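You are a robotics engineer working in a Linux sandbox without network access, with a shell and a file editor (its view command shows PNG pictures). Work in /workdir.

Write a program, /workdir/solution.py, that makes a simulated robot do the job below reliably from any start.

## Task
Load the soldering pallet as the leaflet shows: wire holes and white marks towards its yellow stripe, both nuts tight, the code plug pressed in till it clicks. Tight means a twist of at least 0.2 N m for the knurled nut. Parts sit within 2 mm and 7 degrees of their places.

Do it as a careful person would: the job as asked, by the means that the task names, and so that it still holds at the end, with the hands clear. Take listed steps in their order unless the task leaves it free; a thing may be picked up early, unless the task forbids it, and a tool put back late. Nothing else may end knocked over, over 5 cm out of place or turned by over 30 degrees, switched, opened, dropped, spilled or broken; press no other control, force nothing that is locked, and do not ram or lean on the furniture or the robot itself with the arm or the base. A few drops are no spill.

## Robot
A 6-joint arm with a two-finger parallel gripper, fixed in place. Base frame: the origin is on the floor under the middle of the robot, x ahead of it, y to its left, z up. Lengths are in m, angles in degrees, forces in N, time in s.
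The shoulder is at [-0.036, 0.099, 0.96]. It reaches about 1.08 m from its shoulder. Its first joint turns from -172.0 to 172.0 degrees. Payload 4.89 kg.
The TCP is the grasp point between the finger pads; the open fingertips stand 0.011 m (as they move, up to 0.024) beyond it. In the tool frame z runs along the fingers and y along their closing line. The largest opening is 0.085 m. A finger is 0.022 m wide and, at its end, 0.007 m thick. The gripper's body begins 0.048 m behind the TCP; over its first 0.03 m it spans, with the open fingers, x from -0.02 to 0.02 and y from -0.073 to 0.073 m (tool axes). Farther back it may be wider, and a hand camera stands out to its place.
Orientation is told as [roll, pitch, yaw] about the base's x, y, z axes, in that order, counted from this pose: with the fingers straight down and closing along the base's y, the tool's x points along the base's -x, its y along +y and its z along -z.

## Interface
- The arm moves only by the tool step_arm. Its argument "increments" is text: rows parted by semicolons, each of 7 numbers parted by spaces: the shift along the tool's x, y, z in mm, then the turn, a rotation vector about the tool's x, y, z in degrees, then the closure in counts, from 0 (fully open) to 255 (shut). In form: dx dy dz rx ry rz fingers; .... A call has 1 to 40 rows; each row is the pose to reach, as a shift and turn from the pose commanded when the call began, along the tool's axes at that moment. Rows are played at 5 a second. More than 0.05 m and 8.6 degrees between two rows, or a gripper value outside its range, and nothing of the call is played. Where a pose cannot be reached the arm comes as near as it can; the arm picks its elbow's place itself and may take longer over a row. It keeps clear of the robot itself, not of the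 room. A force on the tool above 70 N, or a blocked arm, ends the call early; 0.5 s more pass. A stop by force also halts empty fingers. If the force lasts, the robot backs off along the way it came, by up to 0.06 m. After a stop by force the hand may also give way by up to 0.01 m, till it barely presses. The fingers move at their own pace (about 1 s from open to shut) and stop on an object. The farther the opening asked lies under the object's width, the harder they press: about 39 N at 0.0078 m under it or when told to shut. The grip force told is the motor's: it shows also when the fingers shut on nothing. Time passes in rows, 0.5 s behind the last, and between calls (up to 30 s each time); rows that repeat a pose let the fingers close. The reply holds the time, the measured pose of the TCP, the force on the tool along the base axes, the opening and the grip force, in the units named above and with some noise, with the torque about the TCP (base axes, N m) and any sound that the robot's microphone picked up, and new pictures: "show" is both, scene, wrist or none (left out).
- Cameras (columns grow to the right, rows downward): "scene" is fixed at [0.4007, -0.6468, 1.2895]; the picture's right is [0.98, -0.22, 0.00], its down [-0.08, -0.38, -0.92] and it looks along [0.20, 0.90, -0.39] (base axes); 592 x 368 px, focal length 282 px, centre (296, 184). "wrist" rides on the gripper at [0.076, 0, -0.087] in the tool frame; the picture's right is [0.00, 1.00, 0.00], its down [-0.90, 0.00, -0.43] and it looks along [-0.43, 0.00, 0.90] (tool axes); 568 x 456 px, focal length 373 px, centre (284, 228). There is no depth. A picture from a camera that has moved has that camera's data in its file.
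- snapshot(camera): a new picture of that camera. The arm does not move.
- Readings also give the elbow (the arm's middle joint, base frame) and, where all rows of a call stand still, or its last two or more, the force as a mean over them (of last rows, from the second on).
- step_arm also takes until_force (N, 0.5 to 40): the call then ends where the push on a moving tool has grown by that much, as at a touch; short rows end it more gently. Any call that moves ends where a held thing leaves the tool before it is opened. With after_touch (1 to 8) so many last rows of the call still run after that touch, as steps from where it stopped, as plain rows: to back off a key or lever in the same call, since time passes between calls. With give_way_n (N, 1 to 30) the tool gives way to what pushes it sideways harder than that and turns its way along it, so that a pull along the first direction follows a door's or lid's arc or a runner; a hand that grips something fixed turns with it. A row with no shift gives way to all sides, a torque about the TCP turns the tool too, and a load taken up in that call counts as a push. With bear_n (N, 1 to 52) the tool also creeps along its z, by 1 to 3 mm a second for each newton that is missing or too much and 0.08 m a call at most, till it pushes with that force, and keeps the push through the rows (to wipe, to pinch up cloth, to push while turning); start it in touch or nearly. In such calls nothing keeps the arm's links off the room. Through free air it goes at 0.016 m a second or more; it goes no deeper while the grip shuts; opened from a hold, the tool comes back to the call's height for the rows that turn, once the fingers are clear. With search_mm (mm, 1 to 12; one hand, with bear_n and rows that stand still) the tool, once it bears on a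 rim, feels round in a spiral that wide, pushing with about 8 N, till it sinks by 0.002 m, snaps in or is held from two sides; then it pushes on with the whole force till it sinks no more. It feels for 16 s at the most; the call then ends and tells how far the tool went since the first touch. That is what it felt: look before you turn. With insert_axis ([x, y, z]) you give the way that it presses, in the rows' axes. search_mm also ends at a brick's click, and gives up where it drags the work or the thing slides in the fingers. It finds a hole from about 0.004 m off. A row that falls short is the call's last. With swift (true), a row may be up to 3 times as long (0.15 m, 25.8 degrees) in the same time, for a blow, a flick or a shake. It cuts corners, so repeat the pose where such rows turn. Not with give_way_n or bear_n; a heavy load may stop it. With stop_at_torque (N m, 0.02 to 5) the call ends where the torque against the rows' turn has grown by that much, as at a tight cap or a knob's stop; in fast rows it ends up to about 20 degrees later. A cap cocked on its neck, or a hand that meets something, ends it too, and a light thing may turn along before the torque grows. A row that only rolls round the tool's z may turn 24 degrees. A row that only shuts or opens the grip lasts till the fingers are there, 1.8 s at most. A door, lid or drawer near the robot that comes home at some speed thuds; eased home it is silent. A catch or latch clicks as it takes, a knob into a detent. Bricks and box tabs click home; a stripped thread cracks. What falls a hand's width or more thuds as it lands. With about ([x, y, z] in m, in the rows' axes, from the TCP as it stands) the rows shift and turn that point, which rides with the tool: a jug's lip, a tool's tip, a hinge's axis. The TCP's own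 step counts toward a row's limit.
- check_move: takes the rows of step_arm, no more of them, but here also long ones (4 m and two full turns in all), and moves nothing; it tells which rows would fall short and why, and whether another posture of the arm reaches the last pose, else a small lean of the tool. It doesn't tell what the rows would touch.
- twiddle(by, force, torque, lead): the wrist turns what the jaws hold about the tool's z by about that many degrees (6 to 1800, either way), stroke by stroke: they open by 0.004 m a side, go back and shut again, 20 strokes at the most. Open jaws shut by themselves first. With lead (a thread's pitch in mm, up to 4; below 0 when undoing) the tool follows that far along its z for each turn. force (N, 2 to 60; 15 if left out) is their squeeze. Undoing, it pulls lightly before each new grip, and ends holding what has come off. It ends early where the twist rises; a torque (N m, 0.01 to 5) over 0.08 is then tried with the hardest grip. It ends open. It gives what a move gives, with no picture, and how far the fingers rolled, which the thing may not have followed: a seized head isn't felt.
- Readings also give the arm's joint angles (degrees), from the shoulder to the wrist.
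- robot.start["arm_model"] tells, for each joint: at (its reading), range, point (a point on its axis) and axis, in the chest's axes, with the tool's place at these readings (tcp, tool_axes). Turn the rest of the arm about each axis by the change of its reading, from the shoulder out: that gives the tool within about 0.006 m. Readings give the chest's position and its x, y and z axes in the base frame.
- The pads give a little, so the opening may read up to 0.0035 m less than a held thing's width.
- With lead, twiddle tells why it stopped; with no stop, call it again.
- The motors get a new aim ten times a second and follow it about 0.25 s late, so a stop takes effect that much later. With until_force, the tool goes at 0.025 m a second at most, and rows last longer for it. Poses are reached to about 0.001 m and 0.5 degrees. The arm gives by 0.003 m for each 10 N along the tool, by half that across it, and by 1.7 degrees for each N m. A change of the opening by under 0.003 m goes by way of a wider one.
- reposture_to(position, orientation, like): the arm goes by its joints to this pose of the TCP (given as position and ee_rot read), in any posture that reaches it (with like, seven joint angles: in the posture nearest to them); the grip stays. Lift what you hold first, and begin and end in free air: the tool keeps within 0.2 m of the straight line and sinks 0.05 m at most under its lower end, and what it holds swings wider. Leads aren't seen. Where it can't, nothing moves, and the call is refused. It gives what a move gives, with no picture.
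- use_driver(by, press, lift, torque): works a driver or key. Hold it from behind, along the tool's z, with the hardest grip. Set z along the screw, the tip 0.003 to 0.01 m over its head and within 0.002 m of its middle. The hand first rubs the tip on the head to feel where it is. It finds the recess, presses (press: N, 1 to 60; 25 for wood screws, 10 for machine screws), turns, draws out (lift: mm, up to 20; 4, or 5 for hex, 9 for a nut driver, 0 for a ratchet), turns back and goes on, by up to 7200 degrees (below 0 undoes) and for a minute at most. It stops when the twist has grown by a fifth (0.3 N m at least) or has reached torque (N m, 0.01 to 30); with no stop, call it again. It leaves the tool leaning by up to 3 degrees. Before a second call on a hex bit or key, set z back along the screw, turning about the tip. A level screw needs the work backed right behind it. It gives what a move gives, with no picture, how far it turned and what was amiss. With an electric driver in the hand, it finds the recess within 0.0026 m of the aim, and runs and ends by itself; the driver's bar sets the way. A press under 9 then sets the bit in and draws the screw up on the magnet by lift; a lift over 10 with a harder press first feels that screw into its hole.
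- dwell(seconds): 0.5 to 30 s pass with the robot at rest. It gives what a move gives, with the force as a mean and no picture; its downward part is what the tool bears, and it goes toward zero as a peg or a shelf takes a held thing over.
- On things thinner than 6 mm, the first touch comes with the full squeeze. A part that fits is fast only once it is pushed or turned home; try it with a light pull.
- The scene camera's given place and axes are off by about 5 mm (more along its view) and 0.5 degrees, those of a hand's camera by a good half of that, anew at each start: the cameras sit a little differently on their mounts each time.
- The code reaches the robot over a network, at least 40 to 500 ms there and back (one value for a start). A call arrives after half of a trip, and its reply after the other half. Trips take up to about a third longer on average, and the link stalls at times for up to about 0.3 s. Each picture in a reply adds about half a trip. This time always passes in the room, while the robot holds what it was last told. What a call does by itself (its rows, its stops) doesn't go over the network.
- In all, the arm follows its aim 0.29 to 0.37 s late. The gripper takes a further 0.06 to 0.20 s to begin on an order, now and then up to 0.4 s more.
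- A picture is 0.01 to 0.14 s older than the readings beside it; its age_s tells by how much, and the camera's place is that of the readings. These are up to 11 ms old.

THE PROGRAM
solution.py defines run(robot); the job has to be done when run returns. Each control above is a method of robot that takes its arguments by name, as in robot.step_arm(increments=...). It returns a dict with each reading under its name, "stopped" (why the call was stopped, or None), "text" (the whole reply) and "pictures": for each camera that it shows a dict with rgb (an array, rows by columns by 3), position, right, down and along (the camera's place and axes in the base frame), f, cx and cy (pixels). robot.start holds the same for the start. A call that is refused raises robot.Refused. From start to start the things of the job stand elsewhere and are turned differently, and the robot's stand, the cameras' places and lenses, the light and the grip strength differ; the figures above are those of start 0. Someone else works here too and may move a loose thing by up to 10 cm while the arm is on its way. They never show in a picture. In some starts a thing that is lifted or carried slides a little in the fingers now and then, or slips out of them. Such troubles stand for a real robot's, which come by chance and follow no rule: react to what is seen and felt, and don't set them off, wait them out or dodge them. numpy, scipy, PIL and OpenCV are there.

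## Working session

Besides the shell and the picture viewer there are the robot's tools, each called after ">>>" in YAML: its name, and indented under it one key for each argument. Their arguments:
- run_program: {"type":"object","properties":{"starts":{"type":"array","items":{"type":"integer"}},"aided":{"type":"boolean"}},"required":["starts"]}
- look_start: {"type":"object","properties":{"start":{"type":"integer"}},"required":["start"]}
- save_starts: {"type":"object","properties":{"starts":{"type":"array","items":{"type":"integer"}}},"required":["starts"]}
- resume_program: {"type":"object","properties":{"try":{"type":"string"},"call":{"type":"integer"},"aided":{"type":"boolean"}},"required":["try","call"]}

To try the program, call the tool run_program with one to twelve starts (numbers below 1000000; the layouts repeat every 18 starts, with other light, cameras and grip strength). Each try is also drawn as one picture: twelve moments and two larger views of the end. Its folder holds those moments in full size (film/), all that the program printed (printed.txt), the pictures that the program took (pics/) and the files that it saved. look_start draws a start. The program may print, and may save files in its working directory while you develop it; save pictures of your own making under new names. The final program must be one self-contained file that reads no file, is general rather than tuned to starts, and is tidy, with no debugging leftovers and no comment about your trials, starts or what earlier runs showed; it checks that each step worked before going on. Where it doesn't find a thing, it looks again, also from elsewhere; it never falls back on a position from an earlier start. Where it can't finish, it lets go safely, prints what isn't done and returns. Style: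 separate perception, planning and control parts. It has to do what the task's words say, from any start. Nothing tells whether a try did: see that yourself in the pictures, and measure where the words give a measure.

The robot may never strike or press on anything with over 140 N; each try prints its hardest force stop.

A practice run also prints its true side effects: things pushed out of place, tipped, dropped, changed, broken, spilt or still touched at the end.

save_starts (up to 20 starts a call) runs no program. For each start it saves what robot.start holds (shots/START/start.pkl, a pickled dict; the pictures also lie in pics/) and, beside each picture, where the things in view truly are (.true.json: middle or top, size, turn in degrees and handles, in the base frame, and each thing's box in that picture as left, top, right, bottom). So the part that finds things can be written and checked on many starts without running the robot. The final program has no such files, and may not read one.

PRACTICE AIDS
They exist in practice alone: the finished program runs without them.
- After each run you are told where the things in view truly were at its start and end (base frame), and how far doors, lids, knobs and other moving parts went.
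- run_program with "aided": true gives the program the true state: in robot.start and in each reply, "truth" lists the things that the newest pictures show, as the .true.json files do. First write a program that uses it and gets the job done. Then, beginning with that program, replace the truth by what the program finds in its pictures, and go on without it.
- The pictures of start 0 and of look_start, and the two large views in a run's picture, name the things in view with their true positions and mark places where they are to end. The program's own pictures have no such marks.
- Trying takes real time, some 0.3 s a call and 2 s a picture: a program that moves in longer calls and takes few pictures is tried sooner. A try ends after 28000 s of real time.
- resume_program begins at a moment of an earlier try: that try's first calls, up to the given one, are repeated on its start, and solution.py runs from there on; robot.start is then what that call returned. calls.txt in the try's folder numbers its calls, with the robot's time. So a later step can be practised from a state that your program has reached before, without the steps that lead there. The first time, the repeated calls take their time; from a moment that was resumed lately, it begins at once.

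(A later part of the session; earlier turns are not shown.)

>>> run_program:
  starts: [4,6,14,22,29,40,5,11,13]
  aided: true

```text
start 4: the program ran to its end; ended at 960 s after 487 calls; force stops 0; side effects: none; picture: runs/014_start4/film.png
truly, at the start (base frame, m): screw terminal middle [0.412, 0.706, 0.751], turned -56.0 degrees; cube relay middle [0.696, 0.609, 0.751], turned -73.0 degrees; relay board middle [0.51, 0.553, 0.754], turned -88.0 degrees; screw terminal middle [0.741, 0.533, 0.751], turned -153.0 degrees; cube relay middle [0.427, 0.401, 0.751], turned 144.0 degrees; relay board middle [0.512, 0.473, 0.754], turned 92.0 degrees; screw terminal middle [0.431, 0.567, 0.751], turned 162.0 degrees; cube relay middle [0.424, 0.515, 0.751], turned 54.0 degrees; relay board middle [0.515, 0.393, 0.754], turned -88.0 degrees; clamp bar middle [0.581, 0.238, 0.761], turned 0.0 degrees; knurled nut middle [0.745, 0.183, 0.746], turned 115.0 degrees; knurled nut middle [0.522, 0.28, 0.746], turned -34.0 degrees; code plug middle [0.467, 0.289, 0.757], turned -156.0 degrees; small board rest middle [0.512, 0.473, 0.746], turned -88.0 degrees
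truly, at the end (base frame, m): cube relay middle [0.696, 0.609, 0.751], turned -73.0 degrees; relay board middle [0.624, 0.435, 0.772], turned -90.0 degrees; screw terminal middle [0.741, 0.533, 0.751], turned -153.0 degrees; cube relay middle [0.427, 0.401, 0.751], turned 144.0 degrees; relay board middle [0.623, 0.507, 0.772], turned -90.0 degrees; screw terminal middle [0.431, 0.567, 0.751], turned 162.0 degrees; cube relay middle [0.424, 0.515, 0.751], turned 54.0 degrees; relay board middle [0.624, 0.363, 0.772], turned -90.0 degrees; clamp bar middle [0.619, 0.434, 0.778], turned 90.0 degrees; knurled nut middle [0.619, 0.311, 0.791], turned 161.0 degrees; code plug middle [0.467, 0.289, 0.757], turned -156.0 degrees; clamp parts block middle [0.575, 0.21, 0.747], turned -90.0 degrees; soldering pallet middle [0.624, 0.435, 0.766], turned -90.0 degrees; small board rest middle [0.512, 0.473, 0.746], turned -88.0 degrees; leaflet middle [0.871, 0.439, 0.873], turned -90.0 degrees; board case middle [0.705, 0.06, 0.748], turned -6.0 degrees
truly, parts that move: blue mailer left inner wall turns from 90 (shut) to 0 (open) degrees: 0 at the start, 0 to 0 on the way, 0 at the end; blue mailer left wall top turns from 90 (shut) to 0 (open) degrees: 0 at the start, 0 to 0 on the way, 0 at the end; blue mailer left outer wall turns from 90 (shut) to 0 (open) degrees: -0 at the start, -0 to -0 on the way, -0 at the end; blue mailer left back ear turns from 90 (shut) to 0 (open) degrees: 0 at the start, 0 to 0 on the way, 0 at the end; blue mailer left lid wing turns from 90 (shut) to 0 (open) degrees: 0 at the start, 0 to 0 on the way, 0 at the end
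254 Setback: the clamp bar is not where it was thought to be.
294 Setback: the clamp bar is not where it was thought to be.
360 Setback: the fingers didn't close on the clamp bar as they should.
960 Not done: a screw terminal is not in its place; a screw terminal is not in its place; a screw terminal is not in its place; a relay is not in its plac
960 CAP
960 cpu 89 s, 123 views, 204 MB

start 6: the program ran to its end; ended at 1085 s after 452 calls; force stops 0; side effects: none; picture: runs/014_start6/film.png
truly, at the start (base frame, m): screw terminal middle [0.371, 0.651, 0.751], turned -97.0 degrees; cube relay middle [0.485, 0.481, 0.751], turned -42.0 degrees; relay board middle [0.417, 0.514, 0.754], turned -93.0 degrees; screw terminal middle [0.486, 0.528, 0.751], turned 76.0 degrees; cube relay middle [0.483, 0.574, 0.751], turned -177.0 degrees; relay board middle [0.414, 0.434, 0.754], turned 87.0 degrees; relay board middle [0.41, 0.354, 0.754], turned -93.0 degrees; clamp bar middle [0.412, 0.117, 0.76], turned 115.0 degrees; code plug middle [0.544, 0.111, 0.757], turned -125.0 degrees; red board tray middle [-0.115, 0.78, 0.766], turned 0.0 degrees; small board rest middle [0.414, 0.434, 0.746], turned -93.0 degrees
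truly, at the end (base frame, m): cube relay middle [0.485, 0.481, 0.751], turned -42.0 degrees; relay board middle [0.573, 0.433, 0.772], turned -90.0 degrees; cube relay middle [0.483, 0.574, 0.751], turned -177.0 degrees; relay board middle [0.573, 0.506, 0.772], turned -90.0 degrees; screw terminal middle [0.698, 0.508, 0.751], turned 153.0 degrees; relay board middle [0.572, 0.362, 0.772], turned -90.0 degrees; clamp bar middle [0.568, 0.434, 0.778], turned -90.0 degrees; knurled nut middle [0.567, 0.31, 0.791], turned -178.0 degrees; code plug middle [0.544, 0.111, 0.757], turned -125.0 degrees; clamp parts block middle [0.525, 0.21, 0.747], turned -90.0 degrees; soldering pallet middle [0.573, 0.434, 0.766], turned -90.0 degrees; small board rest middle [0.414, 0.434, 0.746], turned -93.0 degrees; leaflet middle [0.848, 0.381, 0.873], turned -92.0 degrees; board case middle [0.655, 0.06, 0.748], turned -6.0 degrees; plug carton middle [0.392, 0.075, 0.748], turned -85.0 degrees; blue mailer left inner wall middle [0.485, 0.023, 0.741], turned to 0.0 degrees (shut 90.0, open 0.0)
truly, parts that move: blue mailer left inner wall turns from 90 (shut) to 0 (open) degrees: 0 at the start, 0 to 0 on the way, 0 at the end; blue mailer left wall top turns from 90 (shut) to 0 (open) degrees: -0 at the start, -0 to -0 on the way, -0 at the end; blue mailer left outer wall turns from 90 (shut) to 0 (open) degrees: -0 at the start, -0 to -0 on the way, -0 at the end; blue mailer left front ear turns from 90 (shut) to 0 (open) degrees: -0 at the start, -0 to -0 on the way, -0 at the end; blue mailer left back ear turns from 90 (shut) to 0 (open) degrees: -0 at the start, -0 to -0 on the way, 0 at the end; blue mailer left lid wing turns from 90 (shut) to 0 (open) degrees: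 0 at the start, 0 to 0 on the way, 0 at the end; blue mailer back wall turns from 90 (shut) to 0 (open) degrees: -0 at the start, -0 to -0 on the way, -0 at the end; blue mailer front wall turns from 90 (shut) to 0 (open) degrees: 0 at the start, 0 to 0 on the way, 0 at the end
427 Setback: the knurled nut has slipped out of the fingers.
1084 CAP
1084 cpu 62 s, 100 views, 204 MB

start 14: the program ran to its end; ended at 868 s after 444 calls; force stops 0; side effects: none; picture: runs/014_start14/film.png
truly, at the start (base frame, m): screw terminal middle [0.496, 0.504, 0.746], turned -103.0 degrees; cube relay middle [0.734, 0.457, 0.751], turned -4.0 degrees; relay board middle [0.55, 0.377, 0.754], turned -90.0 degrees; screw terminal middle [0.725, 0.514, 0.746], turned -47.0 degrees; cube relay middle [0.467, 0.532, 0.751], turned -173.0 degrees; relay board middle [0.55, 0.297, 0.754], turned 90.0 degrees; screw terminal middle [0.494, 0.545, 0.746], turned -69.0 degrees; cube relay middle [0.468, 0.41, 0.751], turned 58.0 degrees; relay board middle [0.551, 0.217, 0.754], turned -90.0 degrees; clamp bar middle [0.727, -0.007, 0.746], turned -1.0 degrees; code plug middle [0.464, 0.195, 0.757], turned 28.0 degrees; red board tray middle [-0.015, 0.63, 0.766], turned 0.0 degrees
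truly, at the end (base frame, m): relay board middle [0.675, 0.285, 0.772], turned -90.0 degrees; relay board middle [0.674, 0.357, 0.772], turned -90.0 degrees; cube relay middle [0.468, 0.41, 0.751], turned 58.0 degrees; relay board middle [0.675, 0.213, 0.772], turned -90.0 degrees; clamp bar middle [0.67, 0.285, 0.778], turned 90.0 degrees; knurled nut middle [0.669, 0.161, 0.791], turned 66.0 degrees; code plug middle [0.464, 0.195, 0.757], turned 28.0 degrees; clamp parts block middle [0.612, 0.074, 0.747], turned -88.0 degrees; soldering pallet middle [0.675, 0.285, 0.766], turned -90.0 degrees; leaflet middle [0.895, 0.236, 0.873], turned -92.0 degrees; small board rest middle [0.55, 0.297, 0.746], turned -90.0 degrees; board case middle [0.755, -0.09, 0.748], turned -6.0 degrees; plug carton middle [0.492, -0.075, 0.748], turned -85.0 degrees; blue mailer left inner wall middle [0.585, -0.127, 0.741], turned to 0.0 degrees (shut 90.0, open 0.0); blue mailer left wall top middle [0.585, -0.159, 0.741], turned to 0.0 degrees (shut 90.0, open 0.0); flat parts block middle [0.61, 0.506, 0.744], turned -88.0 degrees
truly, parts that move: blue mailer left inner wall turns from 90 (shut) to 0 (open) degrees: 0 at the start, 0 to 0 on the way, 0 at the end; blue mailer left wall top turns from 90 (shut) to 0 (open) degrees: 0 at the start, 0 to 0 on the way, 0 at the end; blue mailer left outer wall turns from 90 (shut) to 0 (open) degrees: -0 at the start, -0 to -0 on the way, -0 at the end; blue mailer left front ear turns from 90 (shut) to 0 (open) degrees: -0 at the start, -0 to -0 on the way, -0 at the end; blue mailer left back ear turns from 90 (shut) to 0 (open) degrees: 0 at the start, 0 to 0 on the way, 0 at the end; blue mailer left lid wing turns from 90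 (shut) to 0 (open) degrees: 0 at the start, 0 to 0 on the way, 0 at the end; blue mailer back wall turns from 90 (shut) to 0 (open) degrees: -0 at the start, -0 to -0 on the way, -0 at the end; blue mailer lid turns from 90 (shut) to 0 (open) degrees: -0 at the start, -0 to -0 on the way, -0 at the end
868 Not done: a screw terminal is not in its place; a screw terminal is not in its place; a screw terminal is not in its place; a relay is not in its plac
868 CAP
868 cpu 53 s, 94 views, 204 MB

start 22: the program ran to its end; ended at 1005 s after 459 calls; force stops 0; side effects: none; picture: runs/014_start22/film.png
truly, at the start (base frame, m): relay board middle [0.51, 0.553, 0.754], turned -88.0 degrees; relay board middle [0.512, 0.473, 0.754], turned 92.0 degrees; relay board middle [0.515, 0.393, 0.754], turned -88.0 degrees; clamp bar middle [0.581, 0.238, 0.761], turned 0.0 degrees; knurled nut middle [0.745, 0.183, 0.746], turned 115.0 degrees; knurled nut middle [0.522, 0.28, 0.746], turned -34.0 degrees; blue mailer left inner wall middle [0.535, 0.023, 0.741], turned to 0.0 degrees (shut 90.0, open 0.0); blue mailer left wall top middle [0.535, -0.009, 0.741], turned to 0.0 degrees (shut 90.0, open 0.0); blue mailer left outer wall middle [0.535, -0.042, 0.741], turned to -0.0 degrees (shut 90.0, open 0.0); blue mailer left back ear middle [0.62, -0.05, 0.741], turned to 0.0 degrees (shut 90.0, open 0.0); plug carton middle [0.442, 0.075, 0.748], turned -85.0 degrees; blue mailer left front ear middle [0.45, -0.05, 0.741], turned to -0.0 degrees (shut 90.0, open 0.0); board case middle [0.705, 0.06, 0.748], turned -6.0 degrees; blue mailer left lid wing middle [0.706, -0.061, 0.741], turned to 0.0 degrees (shut 90.0, open 0.0); clamp parts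 block middle [0.575, 0.21, 0.747], turned -90.0 degrees; blue mailer middle [0.535, -0.165, 0.741], turned -90.0 degrees
truly, at the end (base frame, m): cube relay middle [0.696, 0.609, 0.751], turned -73.0 degrees; relay board middle [0.626, 0.363, 0.772], turned -90.0 degrees; screw terminal middle [0.741, 0.533, 0.751], turned -153.0 degrees; relay board middle [0.625, 0.507, 0.772], turned -90.0 degrees; screw terminal middle [0.431, 0.567, 0.751], turned 162.0 degrees; cube relay middle [0.424, 0.515, 0.751], turned 54.0 degrees; relay board middle [0.625, 0.435, 0.772], turned -90.0 degrees; clamp bar middle [0.621, 0.435, 0.778], turned 90.0 degrees; knurled nut middle [0.621, 0.311, 0.791], turned 141.0 degrees; code plug middle [0.467, 0.289, 0.757], turned -156.0 degrees; clamp parts block middle [0.575, 0.21, 0.747], turned -90.0 degrees; soldering pallet middle [0.625, 0.435, 0.766], turned -90.0 degrees; small board rest middle [0.512, 0.473, 0.746], turned -88.0 degrees; leaflet middle [0.871, 0.439, 0.873], turned -90.0 degrees; board case middle [0.705, 0.06, 0.748], turned -6.0 degrees; plug carton middle [0.442, 0.075, 0.748], turned -85.0 degrees
truly, parts that move: blue mailer left inner wall turns from 90 (shut) to 0 (open) degrees: 0 at the start, 0 to 0 on the way, 0 at the end; blue mailer left wall top turns from 90 (shut) to 0 (open) degrees: 0 at the start, 0 to 0 on the way, 0 at the end; blue mailer left outer wall turns from 90 (shut) to 0 (open) degrees: -0 at the start, -0 to -0 on the way, -0 at the end; blue mailer left back ear turns from 90 (shut) to 0 (open) degrees: 0 at the start, 0 to 0 on the way, 0 at the end; blue mailer left front ear turns from 90 (shut) to 0 (open) degrees: -0 at the start, -0 to -0 on the way, -0 at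 the end; blue mailer left lid wing turns from 90 (shut) to 0 (open) degrees: 0 at the start, 0 to 0 on the way, 0 at the end; blue mailer back wall turns from 90 (shut) to 0 (open) degrees: -0 at the start, -0 to -0 on the way, -0 at the end; blue mailer lid turns from 90 (shut) to 0 (open) degrees: -0 at the start, -0 to -0 on the way, -0 at the end
1004 Not done: a screw terminal is not in its place; a screw terminal is not in its place; a screw terminal is not in its place; a relay is not in its plac
1004 CAP
1004 cpu 58 s, 96 views, 202 MB

start 29: the program ran to its end; ended at 988 s after 483 calls; force stops 0; side effects: none; picture: runs/014_start29/film.png
truly, at the start (base frame, m): screw terminal middle [0.456, 0.362, 0.751], turned 30.0 degrees; cube relay middle [0.484, 0.543, 0.751], turned 100.0 degrees; relay board middle [0.535, 0.415, 0.754], turned -90.0 degrees; screw terminal middle [0.774, 0.411, 0.751], turned -27.0 degrees; cube relay middle [0.451, 0.46, 0.751], turned -75.0 degrees; relay board middle [0.535, 0.335, 0.754], turned 90.0 degrees; screw terminal middle [0.476, 0.581, 0.751], turned 176.0 degrees; cube relay middle [0.562, 0.556, 0.759], turned -169.0 degrees; relay board middle [0.535, 0.255, 0.754], turned -90.0 degrees; clamp bar middle [0.72, 0.099, 0.761], turned -1.0 degrees; knurled nut middle [0.506, 0.068, 0.761], turned 165.0 degrees; knurled nut middle [0.713, 0.039, 0.746], turned 17.0 degrees; code plug middle [0.596, 0.245, 0.757], turned -12.0 degrees; small board rest middle [0.535, 0.335, 0.746], turned -90.0 degrees; flat parts block middle [0.636, 0.553, 0.744], turned -89.0 degrees; soldering pallet middle [0.675, 0.335, 0.766], turned -90.0 degrees
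truly, at the end (base frame, m): screw terminal middle [0.456, 0.362, 0.751], turned 30.0 degrees; relay board middle [0.674, 0.334, 0.772], turned -90.0 degrees; screw terminal middle [0.774, 0.411, 0.751], turned -27.0 degrees; cube relay middle [0.451, 0.46, 0.751], turned -75.0 degrees; relay board middle [0.674, 0.406, 0.772], turned -90.0 degrees; cube relay middle [0.562, 0.556, 0.759], turned -169.0 degrees; relay board middle [0.674, 0.262, 0.772], turned -90.0 degrees; clamp bar middle [0.669, 0.335, 0.778], turned 90.0 degrees; knurled nut middle [0.668, 0.21, 0.791], turned 177.0 degrees; knurled nut middle [0.67, 0.458, 0.791], turned -73.0 degrees; code plug middle [0.596, 0.245, 0.757], turned -12.0 degrees; clamp parts block middle [0.625, 0.11, 0.747], turned -90.0 degrees; soldering pallet middle [0.674, 0.334, 0.766], turned -90.0 degrees; small board rest middle [0.535, 0.335, 0.746], turned -90.0 degrees; leaflet middle [0.93, 0.366, 0.873], turned -94.0 degrees; board case middle [0.755, -0.04, 0.748], turned -6.0 degrees
truly, parts that move: blue mailer left inner wall turns from 90 (shut) to 0 (open) degrees: 0 at the start, 0 to 0 on the way, 0 at the end; blue mailer left wall top turns from 90 (shut) to 0 (open) degrees: 0 at the start, 0 to 0 on the way, 0 at the end; blue mailer left outer wall turns from 90 (shut) to 0 (open) degrees: -0 at the start, -0 to -0 on the way, -0 at the end; blue mailer left back ear turns from 90 (shut) to 0 (open) degrees: 0 at the start, 0 to 0 on the way, 0 at the end; blue mailer left lid wing turns from 90 (shut) to 0 (open) degrees: 0 at the start, 0 to 0 on the way, 0 at the end; blue mailer left front ear turns from 90 (shut) to 0 (open) degrees: -0 at the start, -0 to -0 on the way, -0 at the end
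128 Setback: the board has slipped out of the fingers.
988 Not done: a screw terminal is not in its place; a screw terminal is not in its place; a screw terminal is not in its place; a relay is not in its plac
988 CAP
988 cpu 58 s, 106 views, 202 MB

start 40: the program ran to its end; ended at 840 s after 470 calls; force stops 0; side effects: none; picture: runs/014_start40/film.png
truly, at the start (base frame, m): screw terminal middle [0.412, 0.706, 0.751], turned -56.0 degrees; cube relay middle [0.696, 0.609, 0.751], turned -73.0 degrees; relay board middle [0.51, 0.553, 0.754], turned -88.0 degrees; screw terminal middle [0.741, 0.533, 0.751], turned -153.0 degrees; cube relay middle [0.427, 0.401, 0.751], turned 144.0 degrees; relay board middle [0.512, 0.473, 0.754], turned 92.0 degrees; screw terminal middle [0.431, 0.567, 0.751], turned 162.0 degrees; cube relay middle [0.424, 0.515, 0.751], turned 54.0 degrees; relay board middle [0.515, 0.393, 0.754], turned -88.0 degrees; clamp bar middle [0.581, 0.238, 0.761], turned 0.0 degrees; knurled nut middle [0.745, 0.183, 0.746], turned 115.0 degrees; knurled nut middle [0.522, 0.28, 0.746], turned -34.0 degrees; clamp parts block middle [0.575, 0.21, 0.747], turned -90.0 degrees; board case middle [0.705, 0.06, 0.748], turned -6.0 degrees; blue mailer left inner wall middle [0.535, 0.023, 0.741], turned to 0.0 degrees (shut 90.0, open 0.0); plug carton middle [0.442, 0.075, 0.748], turned -85.0 degrees
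truly, at the end (base frame, m): screw terminal middle [0.412, 0.706, 0.751], turned -56.0 degrees; cube relay middle [0.696, 0.609, 0.751], turned -73.0 degrees; relay board middle [0.621, 0.362, 0.772], turned -90.0 degrees; screw terminal middle [0.741, 0.533, 0.751], turned -153.0 degrees; cube relay middle [0.427, 0.401, 0.751], turned 144.0 degrees; relay board middle [0.621, 0.506, 0.772], turned -90.0 degrees; screw terminal middle [0.431, 0.567, 0.751], turned 162.0 degrees; cube relay middle [0.424, 0.515, 0.751], turned 54.0 degrees; relay board middle [0.621, 0.434, 0.772], turned -90.0 degrees; clamp bar middle [0.617, 0.434, 0.778], turned 90.0 degrees; knurled nut middle [0.616, 0.31, 0.791], turned 115.0 degrees; knurled nut middle [0.617, 0.558, 0.791], turned 51.0 degrees; code plug middle [0.467, 0.289, 0.757], turned -156.0 degrees; clamp parts block middle [0.575, 0.21, 0.747], turned -90.0 degrees; soldering pallet middle [0.621, 0.434, 0.766], turned -90.0 degrees; small board rest middle [0.512, 0.473, 0.746], turned -88.0 degrees
truly, parts that move: blue mailer left inner wall turns from 90 (shut) to 0 (open) degrees: 0 at the start, 0 to 0 on the way, 0 at the end; blue mailer left outer wall turns from 90 (shut) to 0 (open) degrees: -0 at the start, -0 to -0 on the way, -0 at the end; blue mailer left wall top turns from 90 (shut) to 0 (open) degrees: 0 at the start, 0 to 0 on the way, 0 at the end; blue mailer left lid wing turns from 90 (shut) to 0 (open) degrees: 0 at the start, 0 to 0 on the way, 0 at the end; blue mailer left back ear turns from 90 (shut) to 0 (open) degrees: 0 at the start, 0 to 0 on the way, 0 at the end
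840 Not done: a screw terminal is not in its place; a screw terminal is not in its place; a screw terminal is not in its place; a relay is not in its plac
840 CAP
840 cpu 55 s, 102 views, 204 MB

start 5: the program ran to its end; ended at 399 s after 217 calls; force stops 0; side effects: none; picture: runs/014_start5/film.png
truly, at the start (base frame, m): screw terminal middle [0.614, 0.612, 0.755], turned -125.0 degrees; cube relay middle [0.75, 0.574, 0.751], turned 170.0 degrees; relay board middle [0.547, 0.408, 0.754], turned -102.0 degrees; screw terminal middle [0.773, 0.409, 0.751], turned -31.0 degrees; cube relay middle [0.794, 0.515, 0.751], turned 42.0 degrees; relay board middle [0.531, 0.33, 0.754], turned 78.0 degrees; screw terminal middle [0.613, 0.512, 0.759], turned -11.0 degrees; cube relay middle [0.473, 0.473, 0.751], turned 166.0 degrees; relay board middle [0.515, 0.251, 0.754], turned -102.0 degrees; clamp bar middle [0.706, -0.011, 0.746], turned 168.0 degrees; knurled nut middle [0.45, 0.1, 0.746], turned 65.0 degrees; knurled nut middle [0.646, 0.135, 0.761], turned 174.0 degrees; code plug middle [0.447, 0.178, 0.757], turned 64.0 degrees; plug carton middle [0.492, -0.025, 0.748], turned -85.0 degrees; blue mailer left front ear middle [0.5, -0.15, 0.741], turned to -0.0 degrees (shut 90.0, open 0.0); blue mailer left inner wall middle [0.585, -0.077, 0.741], turned to 0.0 degrees (shut 90.0, open 0.0)
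truly, at the end (base frame, m): screw terminal middle [0.614, 0.612, 0.755], turned -125.0 degrees; cube relay middle [0.75, 0.574, 0.751], turned 170.0 degrees; relay board middle [0.547, 0.408, 0.754], turned -102.0 degrees; screw terminal middle [0.773, 0.409, 0.751], turned -31.0 degrees; cube relay middle [0.794, 0.515, 0.751], turned 42.0 degrees; relay board middle [0.763, 0.104, 0.756], turned 32.0 degrees; screw terminal middle [0.613, 0.512, 0.759], turned -11.0 degrees; cube relay middle [0.473, 0.473, 0.751], turned 166.0 degrees; relay board middle [0.515, 0.251, 0.754], turned -102.0 degrees; clamp bar middle [0.706, -0.011, 0.746], turned 168.0 degrees; knurled nut middle [0.45, 0.1, 0.746], turned 65.0 degrees; knurled nut middle [0.646, 0.135, 0.761], turned 174.0 degrees; code plug middle [0.447, 0.178, 0.757], turned 64.0 degrees; clamp parts block middle [0.641, 0.117, 0.747], turned -92.0 degrees; board case middle [0.757, -0.074, 0.748], turned -9.0 degrees; blue mailer left inner wall middle [0.585, -0.077, 0.741], turned to 0.0 degrees (shut 90.0, open 0.0)
truly, parts that move: blue mailer left front ear turns from 90 (shut) to 0 (open) degrees: -0 at the start, -0 to -0 on the way, -0 at the end; blue mailer left inner wall turns from 90 (shut) to 0 (open) degrees: 0 at the start, 0 to 0 on the way, 0 at the end
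399 Not done: a screw terminal is not in its place; a screw terminal is not in its place; a screw terminal is not in its place; a relay is not in its plac
 exception occurred:

Traceback (most recent call last):
  File "solution.py", line 2695, in run
    j.run()
    ~~~~~^^
  File "solution.py", line 2584, in run
    self.work()
    ~~~~~~~~~^^
  File "solution.py", line 2754, in _skims
    except Setback as e: _say('SB',e); w.rise(); j.examine(part)
                                                 ~~~~~~~~~^^^^^^
  File "solution.py", line 2414, in examine
    scene.discard(part)
    ~~~~~~~~~~~~~^^^^^^
  File "solution.py", line 1259, in discard
    self.loose.remove(part)
    ~~~~~~~~~~~~~~~~~^^^^^^
ValueError: list.remove(x): x not in list

399 cpu 43 s, 41 views, 204 MB

start 11: the program ran to its end; ended at 772 s after 403 calls; force stops 0; side effects: none; picture: runs/014_start11/film.png
truly, at the start (base frame, m): screw terminal middle [0.456, 0.362, 0.751], turned 30.0 degrees; cube relay middle [0.484, 0.543, 0.751], turned 100.0 degrees; relay board middle [0.535, 0.415, 0.754], turned -90.0 degrees; cube relay middle [0.451, 0.46, 0.751], turned -75.0 degrees; relay board middle [0.535, 0.335, 0.754], turned 90.0 degrees; screw terminal middle [0.476, 0.581, 0.751], turned 176.0 degrees; cube relay middle [0.562, 0.556, 0.759], turned -169.0 degrees; relay board middle [0.535, 0.255, 0.754], turned -90.0 degrees; clamp bar middle [0.72, 0.099, 0.761], turned -1.0 degrees; small board rest middle [0.535, 0.335, 0.746], turned -90.0 degrees; flat parts block middle [0.636, 0.553, 0.744], turned -89.0 degrees; red board tray middle [-0.015, 0.68, 0.766], turned 0.0 degrees
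truly, at the end (base frame, m): cube relay middle [0.484, 0.543, 0.751], turned 100.0 degrees; relay board middle [0.535, 0.415, 0.754], turned -90.0 degrees; screw terminal middle [0.774, 0.411, 0.751], turned -27.0 degrees; relay board middle [0.658, 0.564, 0.749], turned 134.0 degrees; screw terminal middle [0.476, 0.581, 0.751], turned 176.0 degrees; cube relay middle [0.562, 0.556, 0.759], turned -169.0 degrees; relay board middle [0.535, 0.255, 0.754], turned -90.0 degrees; clamp bar middle [0.72, 0.099, 0.761], turned -1.0 degrees; flat parts block middle [0.636, 0.553, 0.744], turned -89.0 degrees; soldering pallet middle [0.675, 0.335, 0.766], turned -90.0 degrees; small board rest middle [0.535, 0.335, 0.746], turned -90.0 degrees; leaflet middle [0.93, 0.366, 0.873], turned -94.0 degrees
truly, parts that move: blue mailer left inner wall turns from 90 (shut) to 0 (open) degrees: 0 at the start, 0 to 0 on the way, 0 at the end; blue mailer left wall top turns from 90 (shut) to 0 (open) degrees: 0 at the start, 0 to 0 on the way, 0 at the end; blue mailer left outer wall turns from 90 (shut) to 0 (open) degrees: -0 at the start, -0 to -0 on the way, -0 at the end; blue mailer left front ear turns from 90 (shut) to 0 (open) degrees: -0 at the start, -0 to -0 on the way, -0 at the end; blue mailer left back ear turns from 90 (shut) to 0 (open) degrees: 0 at the start, 0 to 0 on the way, 0 at the end; blue mailer left lid wing turns from 90 (shut) to 0 (open) degrees: 0 at the start, 0 to 0 on the way, 0 at the end; blue mailer back wall turns from 90 (shut) to 0 (open) degrees: -0 at the start, -0 to -0 on the way, -0 at the end; blue mailer lid turns from 90 (shut) to 0 (open) degrees: -0 at the start, -0 to -0 on the way, -0 at the end
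772 Not done: a screw terminal is not in its place; a screw terminal is not in its place; a screw terminal is not in its place; a relay is not in its plac
772 cpu 39 s, 55 views, 204 MB

start 13: the program ran to its end; ended at 710 s after 416 calls; force stops 0; side effects: none; picture: runs/014_start13/film.png
truly, at the start (base frame, m): cube relay middle [0.407, 0.625, 0.751], turned 127.0 degrees; relay board middle [0.485, 0.465, 0.754], turned -90.0 degrees; screw terminal middle [0.728, 0.556, 0.751], turned 113.0 degrees; cube relay middle [0.409, 0.344, 0.751], turned 127.0 degrees; relay board middle [0.485, 0.385, 0.754], turned 90.0 degrees; screw terminal middle [0.733, 0.476, 0.751], turned 54.0 degrees; cube relay middle [0.729, 0.367, 0.751], turned 173.0 degrees; relay board middle [0.485, 0.305, 0.754], turned -90.0 degrees; clamp bar middle [0.583, 0.194, 0.761], turned 5.0 degrees; knurled nut middle [0.489, 0.064, 0.746], turned -56.0 degrees; knurled nut middle [0.545, 0.366, 0.746], turned -85.0 degrees; code plug middle [0.403, 0.215, 0.757], turned 132.0 degrees; clamp parts block middle [0.58, 0.166, 0.747], turned -85.0 degrees; soldering pallet middle [0.625, 0.385, 0.766], turned -90.0 degrees; small board rest middle [0.485, 0.385, 0.746], turned -90.0 degrees; leaflet middle [0.866, 0.376, 0.873], turned -89.0 degrees
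truly, at the end (base frame, m): screw terminal middle [0.722, 0.677, 0.751], turned -56.0 degrees; cube relay middle [0.407, 0.625, 0.751], turned 127.0 degrees; relay board middle [0.485, 0.465, 0.754], turned -90.0 degrees; screw terminal middle [0.728, 0.556, 0.751], turned 113.0 degrees; cube relay middle [0.409, 0.344, 0.751], turned 127.0 degrees; relay board middle [0.516, 0.597, 0.749], turned 134.0 degrees; screw terminal middle [0.733, 0.476, 0.751], turned 54.0 degrees; cube relay middle [0.729, 0.367, 0.751], turned 173.0 degrees; relay board middle [0.485, 0.305, 0.754], turned -90.0 degrees; clamp bar middle [0.583, 0.194, 0.761], turned 5.0 degrees; knurled nut middle [0.545, 0.366, 0.746], turned -85.0 degrees; code plug middle [0.403, 0.215, 0.757], turned 132.0 degrees; flat parts block middle [0.555, 0.607, 0.744], turned -90.0 degrees; small board rest middle [0.485, 0.385, 0.746], turned -90.0 degrees; soldering pallet middle [0.625, 0.385, 0.766], turned -90.0 degrees; leaflet middle [0.866, 0.376, 0.873], turned -89.0 degrees
truly, parts that move: blue mailer left inner wall turns from 90 (shut) to 0 (open) degrees: 0 at the start, 0 to 0 on the way, 0 at the end; blue mailer left wall top turns from 90 (shut) to 0 (open) degrees: 0 at the start, 0 to 0 on the way, 0 at the end
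710 Not done: a screw terminal is not in its place; a screw terminal is not in its place; a screw terminal is not in its place; a relay is not in its plac
710 cpu 42 s, 52 views, 202 MB
```

```bash
cd /workdir; sed -n '/started/,$p' runs/014_start4/log.txt | grep -E "spin|truth|LADDER|BREAK|started|touch start|!!|pallet m" | sed -E "s/stopped in row ([0-9]+): the torque gre.*/STOP\1/; s/\['([0-9-]+)', '([0-9]+)'\]/\1@\2/; s/\('bar'[^)]*\), //; s/ gap [0-9.]+//; s/ z [0-9.]+ roll [0-9-]+//" | cut -c1-130
```

```text
   506   started True
   506    truth [('nut', 0.559, 0.79, 109.0, 0)]
   520   spin 326@23 0.14 rolled 326  F[1.8, 0.6, -2.6] T 0.06 grip 21 None
   532   spin 326@23 0.14 rolled 327  F[0.4, 0.7, -2.3] T -0.02 grip 21 None
   544   spin 326@23 0.14 rolled 326  F[-0.3, 2.8, 0.0] T 0.03 grip 21 None
   554   spin 326@23 0.14 rolled 327  F[1.4, 3.2, -0.2] T 0.03 grip 21 None
   566   spin 326@23 0.14 rolled 327  F[0.6, -0.6, 0.3] T -0.02 grip 20 None
   568    truth [('nut', 0.559, 0.785, -78.0, 0)]
   624   pallet moved (-0.3 -0.5 0.0) [-0.0 -0.0 0.3]
   629    truth [('nut', 0.311, 0.796, -63.0, 1)]
   643   touch start_nut off(0.2 -0.1 4.3) [-0.3 0.1 40.3] F[-1.5, 0.4, -1.3] short 7.0 
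   643   started True
   643    truth [('nut', 0.311, 0.79, -24.0, 0)]
   656   spin 318@23 0.14 rolled 318  F[0.3, -0.2, -2.0] T -0.01 grip 21 None
   667   spin 318@23 0.14 rolled 318  F[-0.7, -0.3, 0.7] T 0.03 grip 20 None
   678   spin 318@23 0.14 rolled 318  F[0.4, 0.6, -3.9] T -0.03 grip 21 None
   689   spin 317@23 0.14 rolled 317  F[0.6, 0.9, 0.2] T 0.04 grip 21 None
   699   spin 318@23 0.14 rolled 318  F[1.3, -2.5, -0.1] T 0.06 grip 21 None
   700    truth [('nut', 0.311, 0.785, -168.0, 0)]
   720   pallet moved (0.2 -0.6 -0.0) [-0.0 -0.0 -0.0]
   743   spin 325@23 0.14 rolled 325  F[-0.3, 2.7, -0.5] T 0.05 grip 20 None
   751   spin 325@23 0.14 rolled 42  F[0.6, -0.2, 0.0] T 0.02 grip 20 STOP3
   753    truth [('nut', 0.311, 0.784, 179.0, 0)]
   753 LADDER
   756   spin 40@2 0.16 rolled 1  F[0.8, 0.6, -0.8] T -0.14 grip 20 STOP3
   757    truth [('nut', 0.311, 0.784, 178.0, 0)]
   760   spin 40@2 0.2 rolled 2  F[-0.3, 0.0, 0.6] T -0.11 grip 21 STOP3
   764   spin 40@8 0.2 rolled 3  F[0.2, 1.0, -1.2] T -0.17 grip 21 STOP3
   767   spin 40@23 0.2 rolled 6  F[0.7, 0.2, -0.2] T -0.20 grip 21 STOP2
   768    truth [('nut', 0.311, 0.784, 166.0, 0)]
   772   spin 40@2 0.24 rolled 6  F[0.4, 0.8, 0.3] T -0.02 grip 21 STOP5
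   776   spin 40@8 0.24 rolled 3  F[0.2, 0.0, 0.8] T 0.01 grip 20 STOP3
   780   spin 40@23 0.24 rolled 40  F[0.3, -0.3, -0.5] T 0.06 grip 20 None
   782    truth [('nut', 0.311, 0.784, 163.0, 0)]
   790   spin 40@2 0.28 rolled 40  F[0.3, 0.1, -0.4] T 0.05 grip 21 None
   795   spin 40@8 0.28 rolled 40  F[0.2, 0.2, -0.6] T 0.15 grip 21 None
   800   spin 40@23 0.28 rolled 40  F[0.0, 1.1, -0.2] T 0.07 grip 21 None
   801    truth [('nut', 0.311, 0.784, 160.0, 0)]
   824   spin 325@23 0.14 rolled 162  F[-0.4, -0.4, -0.2] T -0.11 grip 21 STOP9
   825    truth [('nut', 0.311, 0.784, 160.0, 0), ('nut', 0.559, 0.785, 135.0, 0)]
   825 LADDER
   829   spin 40@2 0.16 rolled 5  F[0.1, 0.3, 0.4] T -0.06 grip 21 STOP3
   830    truth [('nut', 0.311, 0.784, 160.0, 0), ('nut', 0.559, 0.785, 131.0, 0)]
   837   spin 40@2 0.2 rolled 30  F[0.4, -0.8, -0.8] T -0.15 grip 20 STOP18
   842   spin 40@8 0.2 rolled 7  F[0.5, 0.2, 0.1] T -0.18 grip 21 STOP3
   846   spin 40@23 0.2 rolled 14  F[1.3, 0.7, -0.4] T -0.21 grip 20 STOP3
   847    truth [('nut', 0.311, 0.784, 160.0, 0), ('nut', 0.559, 0.785, 83.0, 0)]
   852   spin 40@2 0.24 rolled 7  F[0.3, -0.1, 0.1] T -0.09 grip 21 STOP5
   855   spin 40@8 0.24 rolled 11  F[0.1, -0.3, -0.3] T -0.23 grip 21 STOP3
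   859   spin 40@23 0.24 rolled 11  F[1.1, -0.1, -0.2] T -0.15 grip 21 STOP3
   860    truth [('nut', 0.311, 0.784, 160.0, 0), ('nut', 0.559, 0.785, 57.0, 0)]
   869   spin 40@2 0.28 rolled 40  F[1.9, 2.0, -0.3] T 0.20 grip 20 None
   874   spin 40@8 0.28 rolled 40  F[3.7, -2.0, 0.4] T 0.11 grip 21 None
   880   spin 40@23 0.28 rolled 40  F[1.8, -1.4, 0.1] T 0.07 grip 21 None
   882    truth [('nut', 0.311, 0.784, 160.0, 0), ('nut', 0.559, 0.785, 55.0, 0)]
   903   spin 325@23 0.14 rolled 2  F[0.9, -0.2, 0.5] T -0.06 grip 21 STOP2
   905    truth [('nut', 0.311, 0.784, 160.0, 0)]
   910   spin 45@8 0.3 rolled 45  F[-0.8, -0.6, -0.3] T 0.04 grip 21 None
   914   spin 45@8 0.25 rolled 16  F[-0.4, 0.0, 0.2] T -0.05 grip 21 STOP3
   917    truth [('nut', 0.311, 0.784, 160.0, 0)]
   929 BREAKAWAY
   931   spin -30@2 0.1 rolled -1  F[0.1, 0.7, 0.4] T 0.19 grip 21 STOP2
   932    truth [('nut', 0.311, 0.784, 160.0, 0)]
   937   spin -30@2 0.15 rolled -13  F[0.8, -0.2, 0.0] T 0.13 grip 21 STOP9
   938    truth [('nut', 0.311, 0.784, 160.0, 0)]
   941   spin -30@2 0.2 rolled -2  F[0.6, -0.8, -0.2] T 0.08 grip 21 STOP3
   942    truth [('nut', 0.311, 0.784, 160.0, 0)]
   946   spin -30@2 0.25 rolled -2  F[1.0, 0.4, 0.2] T -0.01 grip 20 STOP3
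   947    truth [('nut', 0.311, 0.784, 160.0, 0)]
   954   spin -30@2 0.3 rolled -30  F[1.0, 0.2, 0.5] T -0.22 grip 21 None
   955    truth [('nut', 0.311, 0.784, 161.0, 0)]
   960 !! Not done: a screw terminal is not in its place; a screw terminal is not in its place; a screw terminal is not in its pla
   960 !! CAP
   960 !! cpu 89 s, 123 views, 204 MB
```

```bash
cd /workdir; for s in 5 11 13; do echo "== $s"; grep -E "SKIM|SB|NOPLAN|lost|!!" runs/014_start$s/log.txt | cut -c1-150; done
```

```text
== 5
   171 SKIM 0 46 b4 FAIL z (-1.6 -1.7 1.5) F 4.6 gap 37.9 grip 0 
   204 SKIM 7.5 46 b4 OK z (-1.7 -1.8 -0.6) F 6.4 gap 45.6 grip 25 up gap 45.6 board z 0.785 tilt 0 rel 1.0
   225 SKIM 0 46 plain FAIL z (-1.6 -1.6 1.6) F 6.4 gap 38.0 grip 0 
   255 SKIM 7.5 46 plain OK z (-1.8 -1.8 -0.8) F 2.6 gap 45.7 grip 26 up gap 45.7 board z 0.784 tilt 0 rel 1.2
   286 SKIM 15 46 b4 OK z (-1.8 -1.9 -0.8) F 2.5 gap 45.4 grip 29 up gap 45.4 board z 0.783 tilt 0 rel 0.9
   304 SKIM 0 46 b8 FAIL z (-1.6 -1.8 1.9) F 1.3 gap 37.1 grip 0 
   328 SKIM 0 64 b4 FAIL z (-2.3 -2.4 2.5) F 4.9 gap 56.0 grip 0 
   358 SKIM 7.5 64 b4 OK z (-2.2 -2.6 -0.5) F 2.7 gap 63.3 grip 0 up gap 56.6 board z 0.756 tilt 0 rel -28.2
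   381 SB the board is not where it was thought to be
   399 !! Not done: a screw terminal is not in its place; a screw terminal is not in its place; a screw terminal is not in its place; a relay is not i
    if f.edges<.6: j.examine(part); _say('lost'); continue
    except Setback as e: _say('SB',e); w.rise(); j.examine(part)
   399 !! cpu 43 s, 41 views, 204 MB
== 11
   178 SKIM 0 46 b4 FAIL z (-2.6 -2.8 0.7) F 3.4 gap 38.5 grip 1 
   217 SKIM 7.5 46 b4 OK z (-2.8 -2.8 -1.6) F 5.1 gap 45.5 grip 31 up gap 45.1 board z 0.778 tilt 0 rel 0.9
   238 SKIM 0 46 plain FAIL z (-2.7 -2.7 0.6) F 6.7 gap 38.4 grip 1 
   271 SKIM 7.5 46 plain OK z (-2.6 -2.6 -1.6) F 2.4 gap 45.5 grip 0 up gap 38.3 board z 0.749 tilt 0 rel -27.7
   292 lost
   318 SKIM 0 46 b8 FAIL z (-2.7 -2.8 1.1) F 9.4 gap 36.0 grip 1 
   343 SKIM 0 64 b4 FAIL z (-3.1 -3.2 1.8) F 4.4 gap 56.0 grip 1 
   382 SKIM 7.5 64 b4 OK z (-3.3 -3.5 -1.5) F 3.6 gap 63.7 grip 31 up gap 63.7 board z 0.779 tilt 0 rel 1.3
   408 SKIM 0 46 down FAIL z (-2.4 -2.6 1.1) F 8.7 gap 38.5 grip 1 
   444 SKIM 7.5 46 down OK z (-2.7 -2.8 -1.4) F 4.8 gap 46.0 grip 30 up gap 45.1 board z 0.778 tilt 0 rel 1.7
   476 SKIM 15 46 plain OK z (-2.6 -2.6 -1.3) F 2.7 gap 45.7 grip 31 up gap 45.7 board z 0.777 tilt 0 rel 0.6
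   515 SKIM 7.5 46 b8 OK z (-2.8 -3.0 -1.8) F 9.4 gap 45.5 grip 31 up gap 45.5 board z 0.779 tilt 0 rel 1.2
   542 SKIM 0 46 b2 FAIL z (-2.5 -2.6 1.1) F 1.4 gap 37.6 grip 0 
   577 SKIM 7.5 46 b2 OK z (-2.5 -2.6 -1.7) F 2.3 gap 45.8 grip 31 up gap 45.0 board z 0.779 tilt 0 rel 0.9
   604 SKIM 0 46 b4 FAIL z (-2.5 -2.6 0.8) F 4.8 gap 38.3 grip 0 
   638 SKIM 7.5 46 b4 OK z (-2.4 -2.5 -1.5) F 2.8 gap 45.8 grip 32 up gap 45.8 board z 0.777 tilt 0 rel 1.0
   665 SKIM 0 46 b4 FAIL z (-2.5 -2.6 1.1) F 3.7 gap 38.3 grip 0 
   703 SKIM 7.5 46 b4 OK z (-2.5 -2.5 -1.6) F 4.7 gap 45.6 grip 30 up gap 45.2 board z 0.779 tilt 0 rel 0.6
   729 SKIM 0 46 b4 FAIL z (-2.5 -2.7 1.1) F 4.5 gap 36.6 grip 0 
   766 SKIM 7.5 46 b4 OK z (-2.3 -2.5 -1.6) F 5.0 gap 45.6 grip 31 up gap 45.4 board z 0.779 tilt 0 rel 1.7
   772 !! Not done: a screw terminal is not in its place; a screw terminal is not in its place; a screw terminal is not in its place; a relay is not i
   772 !! cpu 39 s, 55 views, 204 MB
== 13
   168 SKIM 0 46 b4 FAIL z (-2.0 -2.3 1.2) F 3.2 gap 38.9 grip 1 
   200 SKIM 7.5 46 b4 OK z (-2.3 -2.4 -1.1) F 4.9 gap 45.5 grip 22 up gap 45.5 board z 0.779 tilt 0 rel 1.1
   220 SKIM 0 46 plain FAIL z (-2.0 -2.0 0.9) F 6.9 gap 39.3 grip 1 
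   251 SKIM 7.5 46 plain OK z (-2.0 -2.0 -1.1) F 2.1 gap 45.7 grip 21 up gap 45.7 board z 0.778 tilt 0 rel 1.5
   284 SKIM 15 46 b4 OK z (-2.2 -2.2 -0.9) F 3.1 gap 45.7 grip 21 up gap 45.7 board z 0.779 tilt 0 rel 1.2
   309 SKIM 0 46 b8 FAIL z (-2.5 -2.7 1.1) F 7.1 gap 38.2 grip 0 
   334 SKIM 0 64 b4 FAIL z (-2.8 -3.0 2.1) F 4.4 gap 56.4 grip 0 
   366 SKIM 7.5 64 b4 OK z (-2.7 -3.0 -0.7) F 4.8 gap 63.6 grip 22 up gap 63.6 board z 0.779 tilt 0 rel 0.9
   390 SKIM 0 46 down FAIL z (-2.0 -2.1 1.1) F 9.6 gap 38.5 grip 0 
   422 SKIM 7.5 46 down OK z (-2.2 -2.2 -1.0) F 4.5 gap 45.5 grip 21 up gap 45.5 board z 0.777 tilt 0 rel 0.9
   444 SKIM 15 46 plain FAIL z (-2.2 -2.2 0.1) F 5.0 gap 42.3 grip 0 
   478 SKIM 7.5 46 b8 OK z (-2.2 -2.5 -1.3) F 7.3 gap 45.4 grip 22 up gap 45.4 board z 0.777 tilt 0 rel 1.3
   503 SKIM 0 46 b2 FAIL z (-2.0 -2.1 1.5) F 1.0 gap 37.5 grip 0 
   533 SKIM 7.5 46 b2 OK z (-2.2 -2.2 -1.0) F 2.8 gap 45.6 grip 21 up gap 45.6 board z 0.779 tilt 0 rel 1.7
   557 SKIM 0 46 b4 FAIL z (-2.0 -2.1 1.4) F 4.1 gap 36.7 grip 0 
   592 SKIM 7.5 46 b4 OK z (-2.0 -2.2 -1.2) F 5.2 gap 45.6 grip 21 up gap 45.6 board z 0.78 tilt 0 rel 1.8
   614 SKIM 0 46 b4 FAIL z (-2.4 -2.5 1.6) F 4.4 gap 36.1 grip 0 
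   648 SKIM 7.5 46 b4 OK z (-2.1 -2.2 -1.1) F 2.7 gap 45.7 grip 21 up gap 45.7 board z 0.777 tilt 0 rel 1.1
   673 SKIM 0 46 b4 FAIL z (-2.2 -2.2 1.6) F 4.2 gap 37.4 grip 0 
   705 SKIM 7.5 46 b4 OK z (-2.1 -2.2 -1.2) F 4.6 gap 45.4 grip 22 up gap 45.4 board z 0.778 tilt 0 rel 1.0
   710 !! Not done: a screw terminal is not in its place; a screw terminal is not in its place; a screw terminal is not in its place; a relay is not i
   710 !! cpu 42 s, 52 views, 202 MB
```

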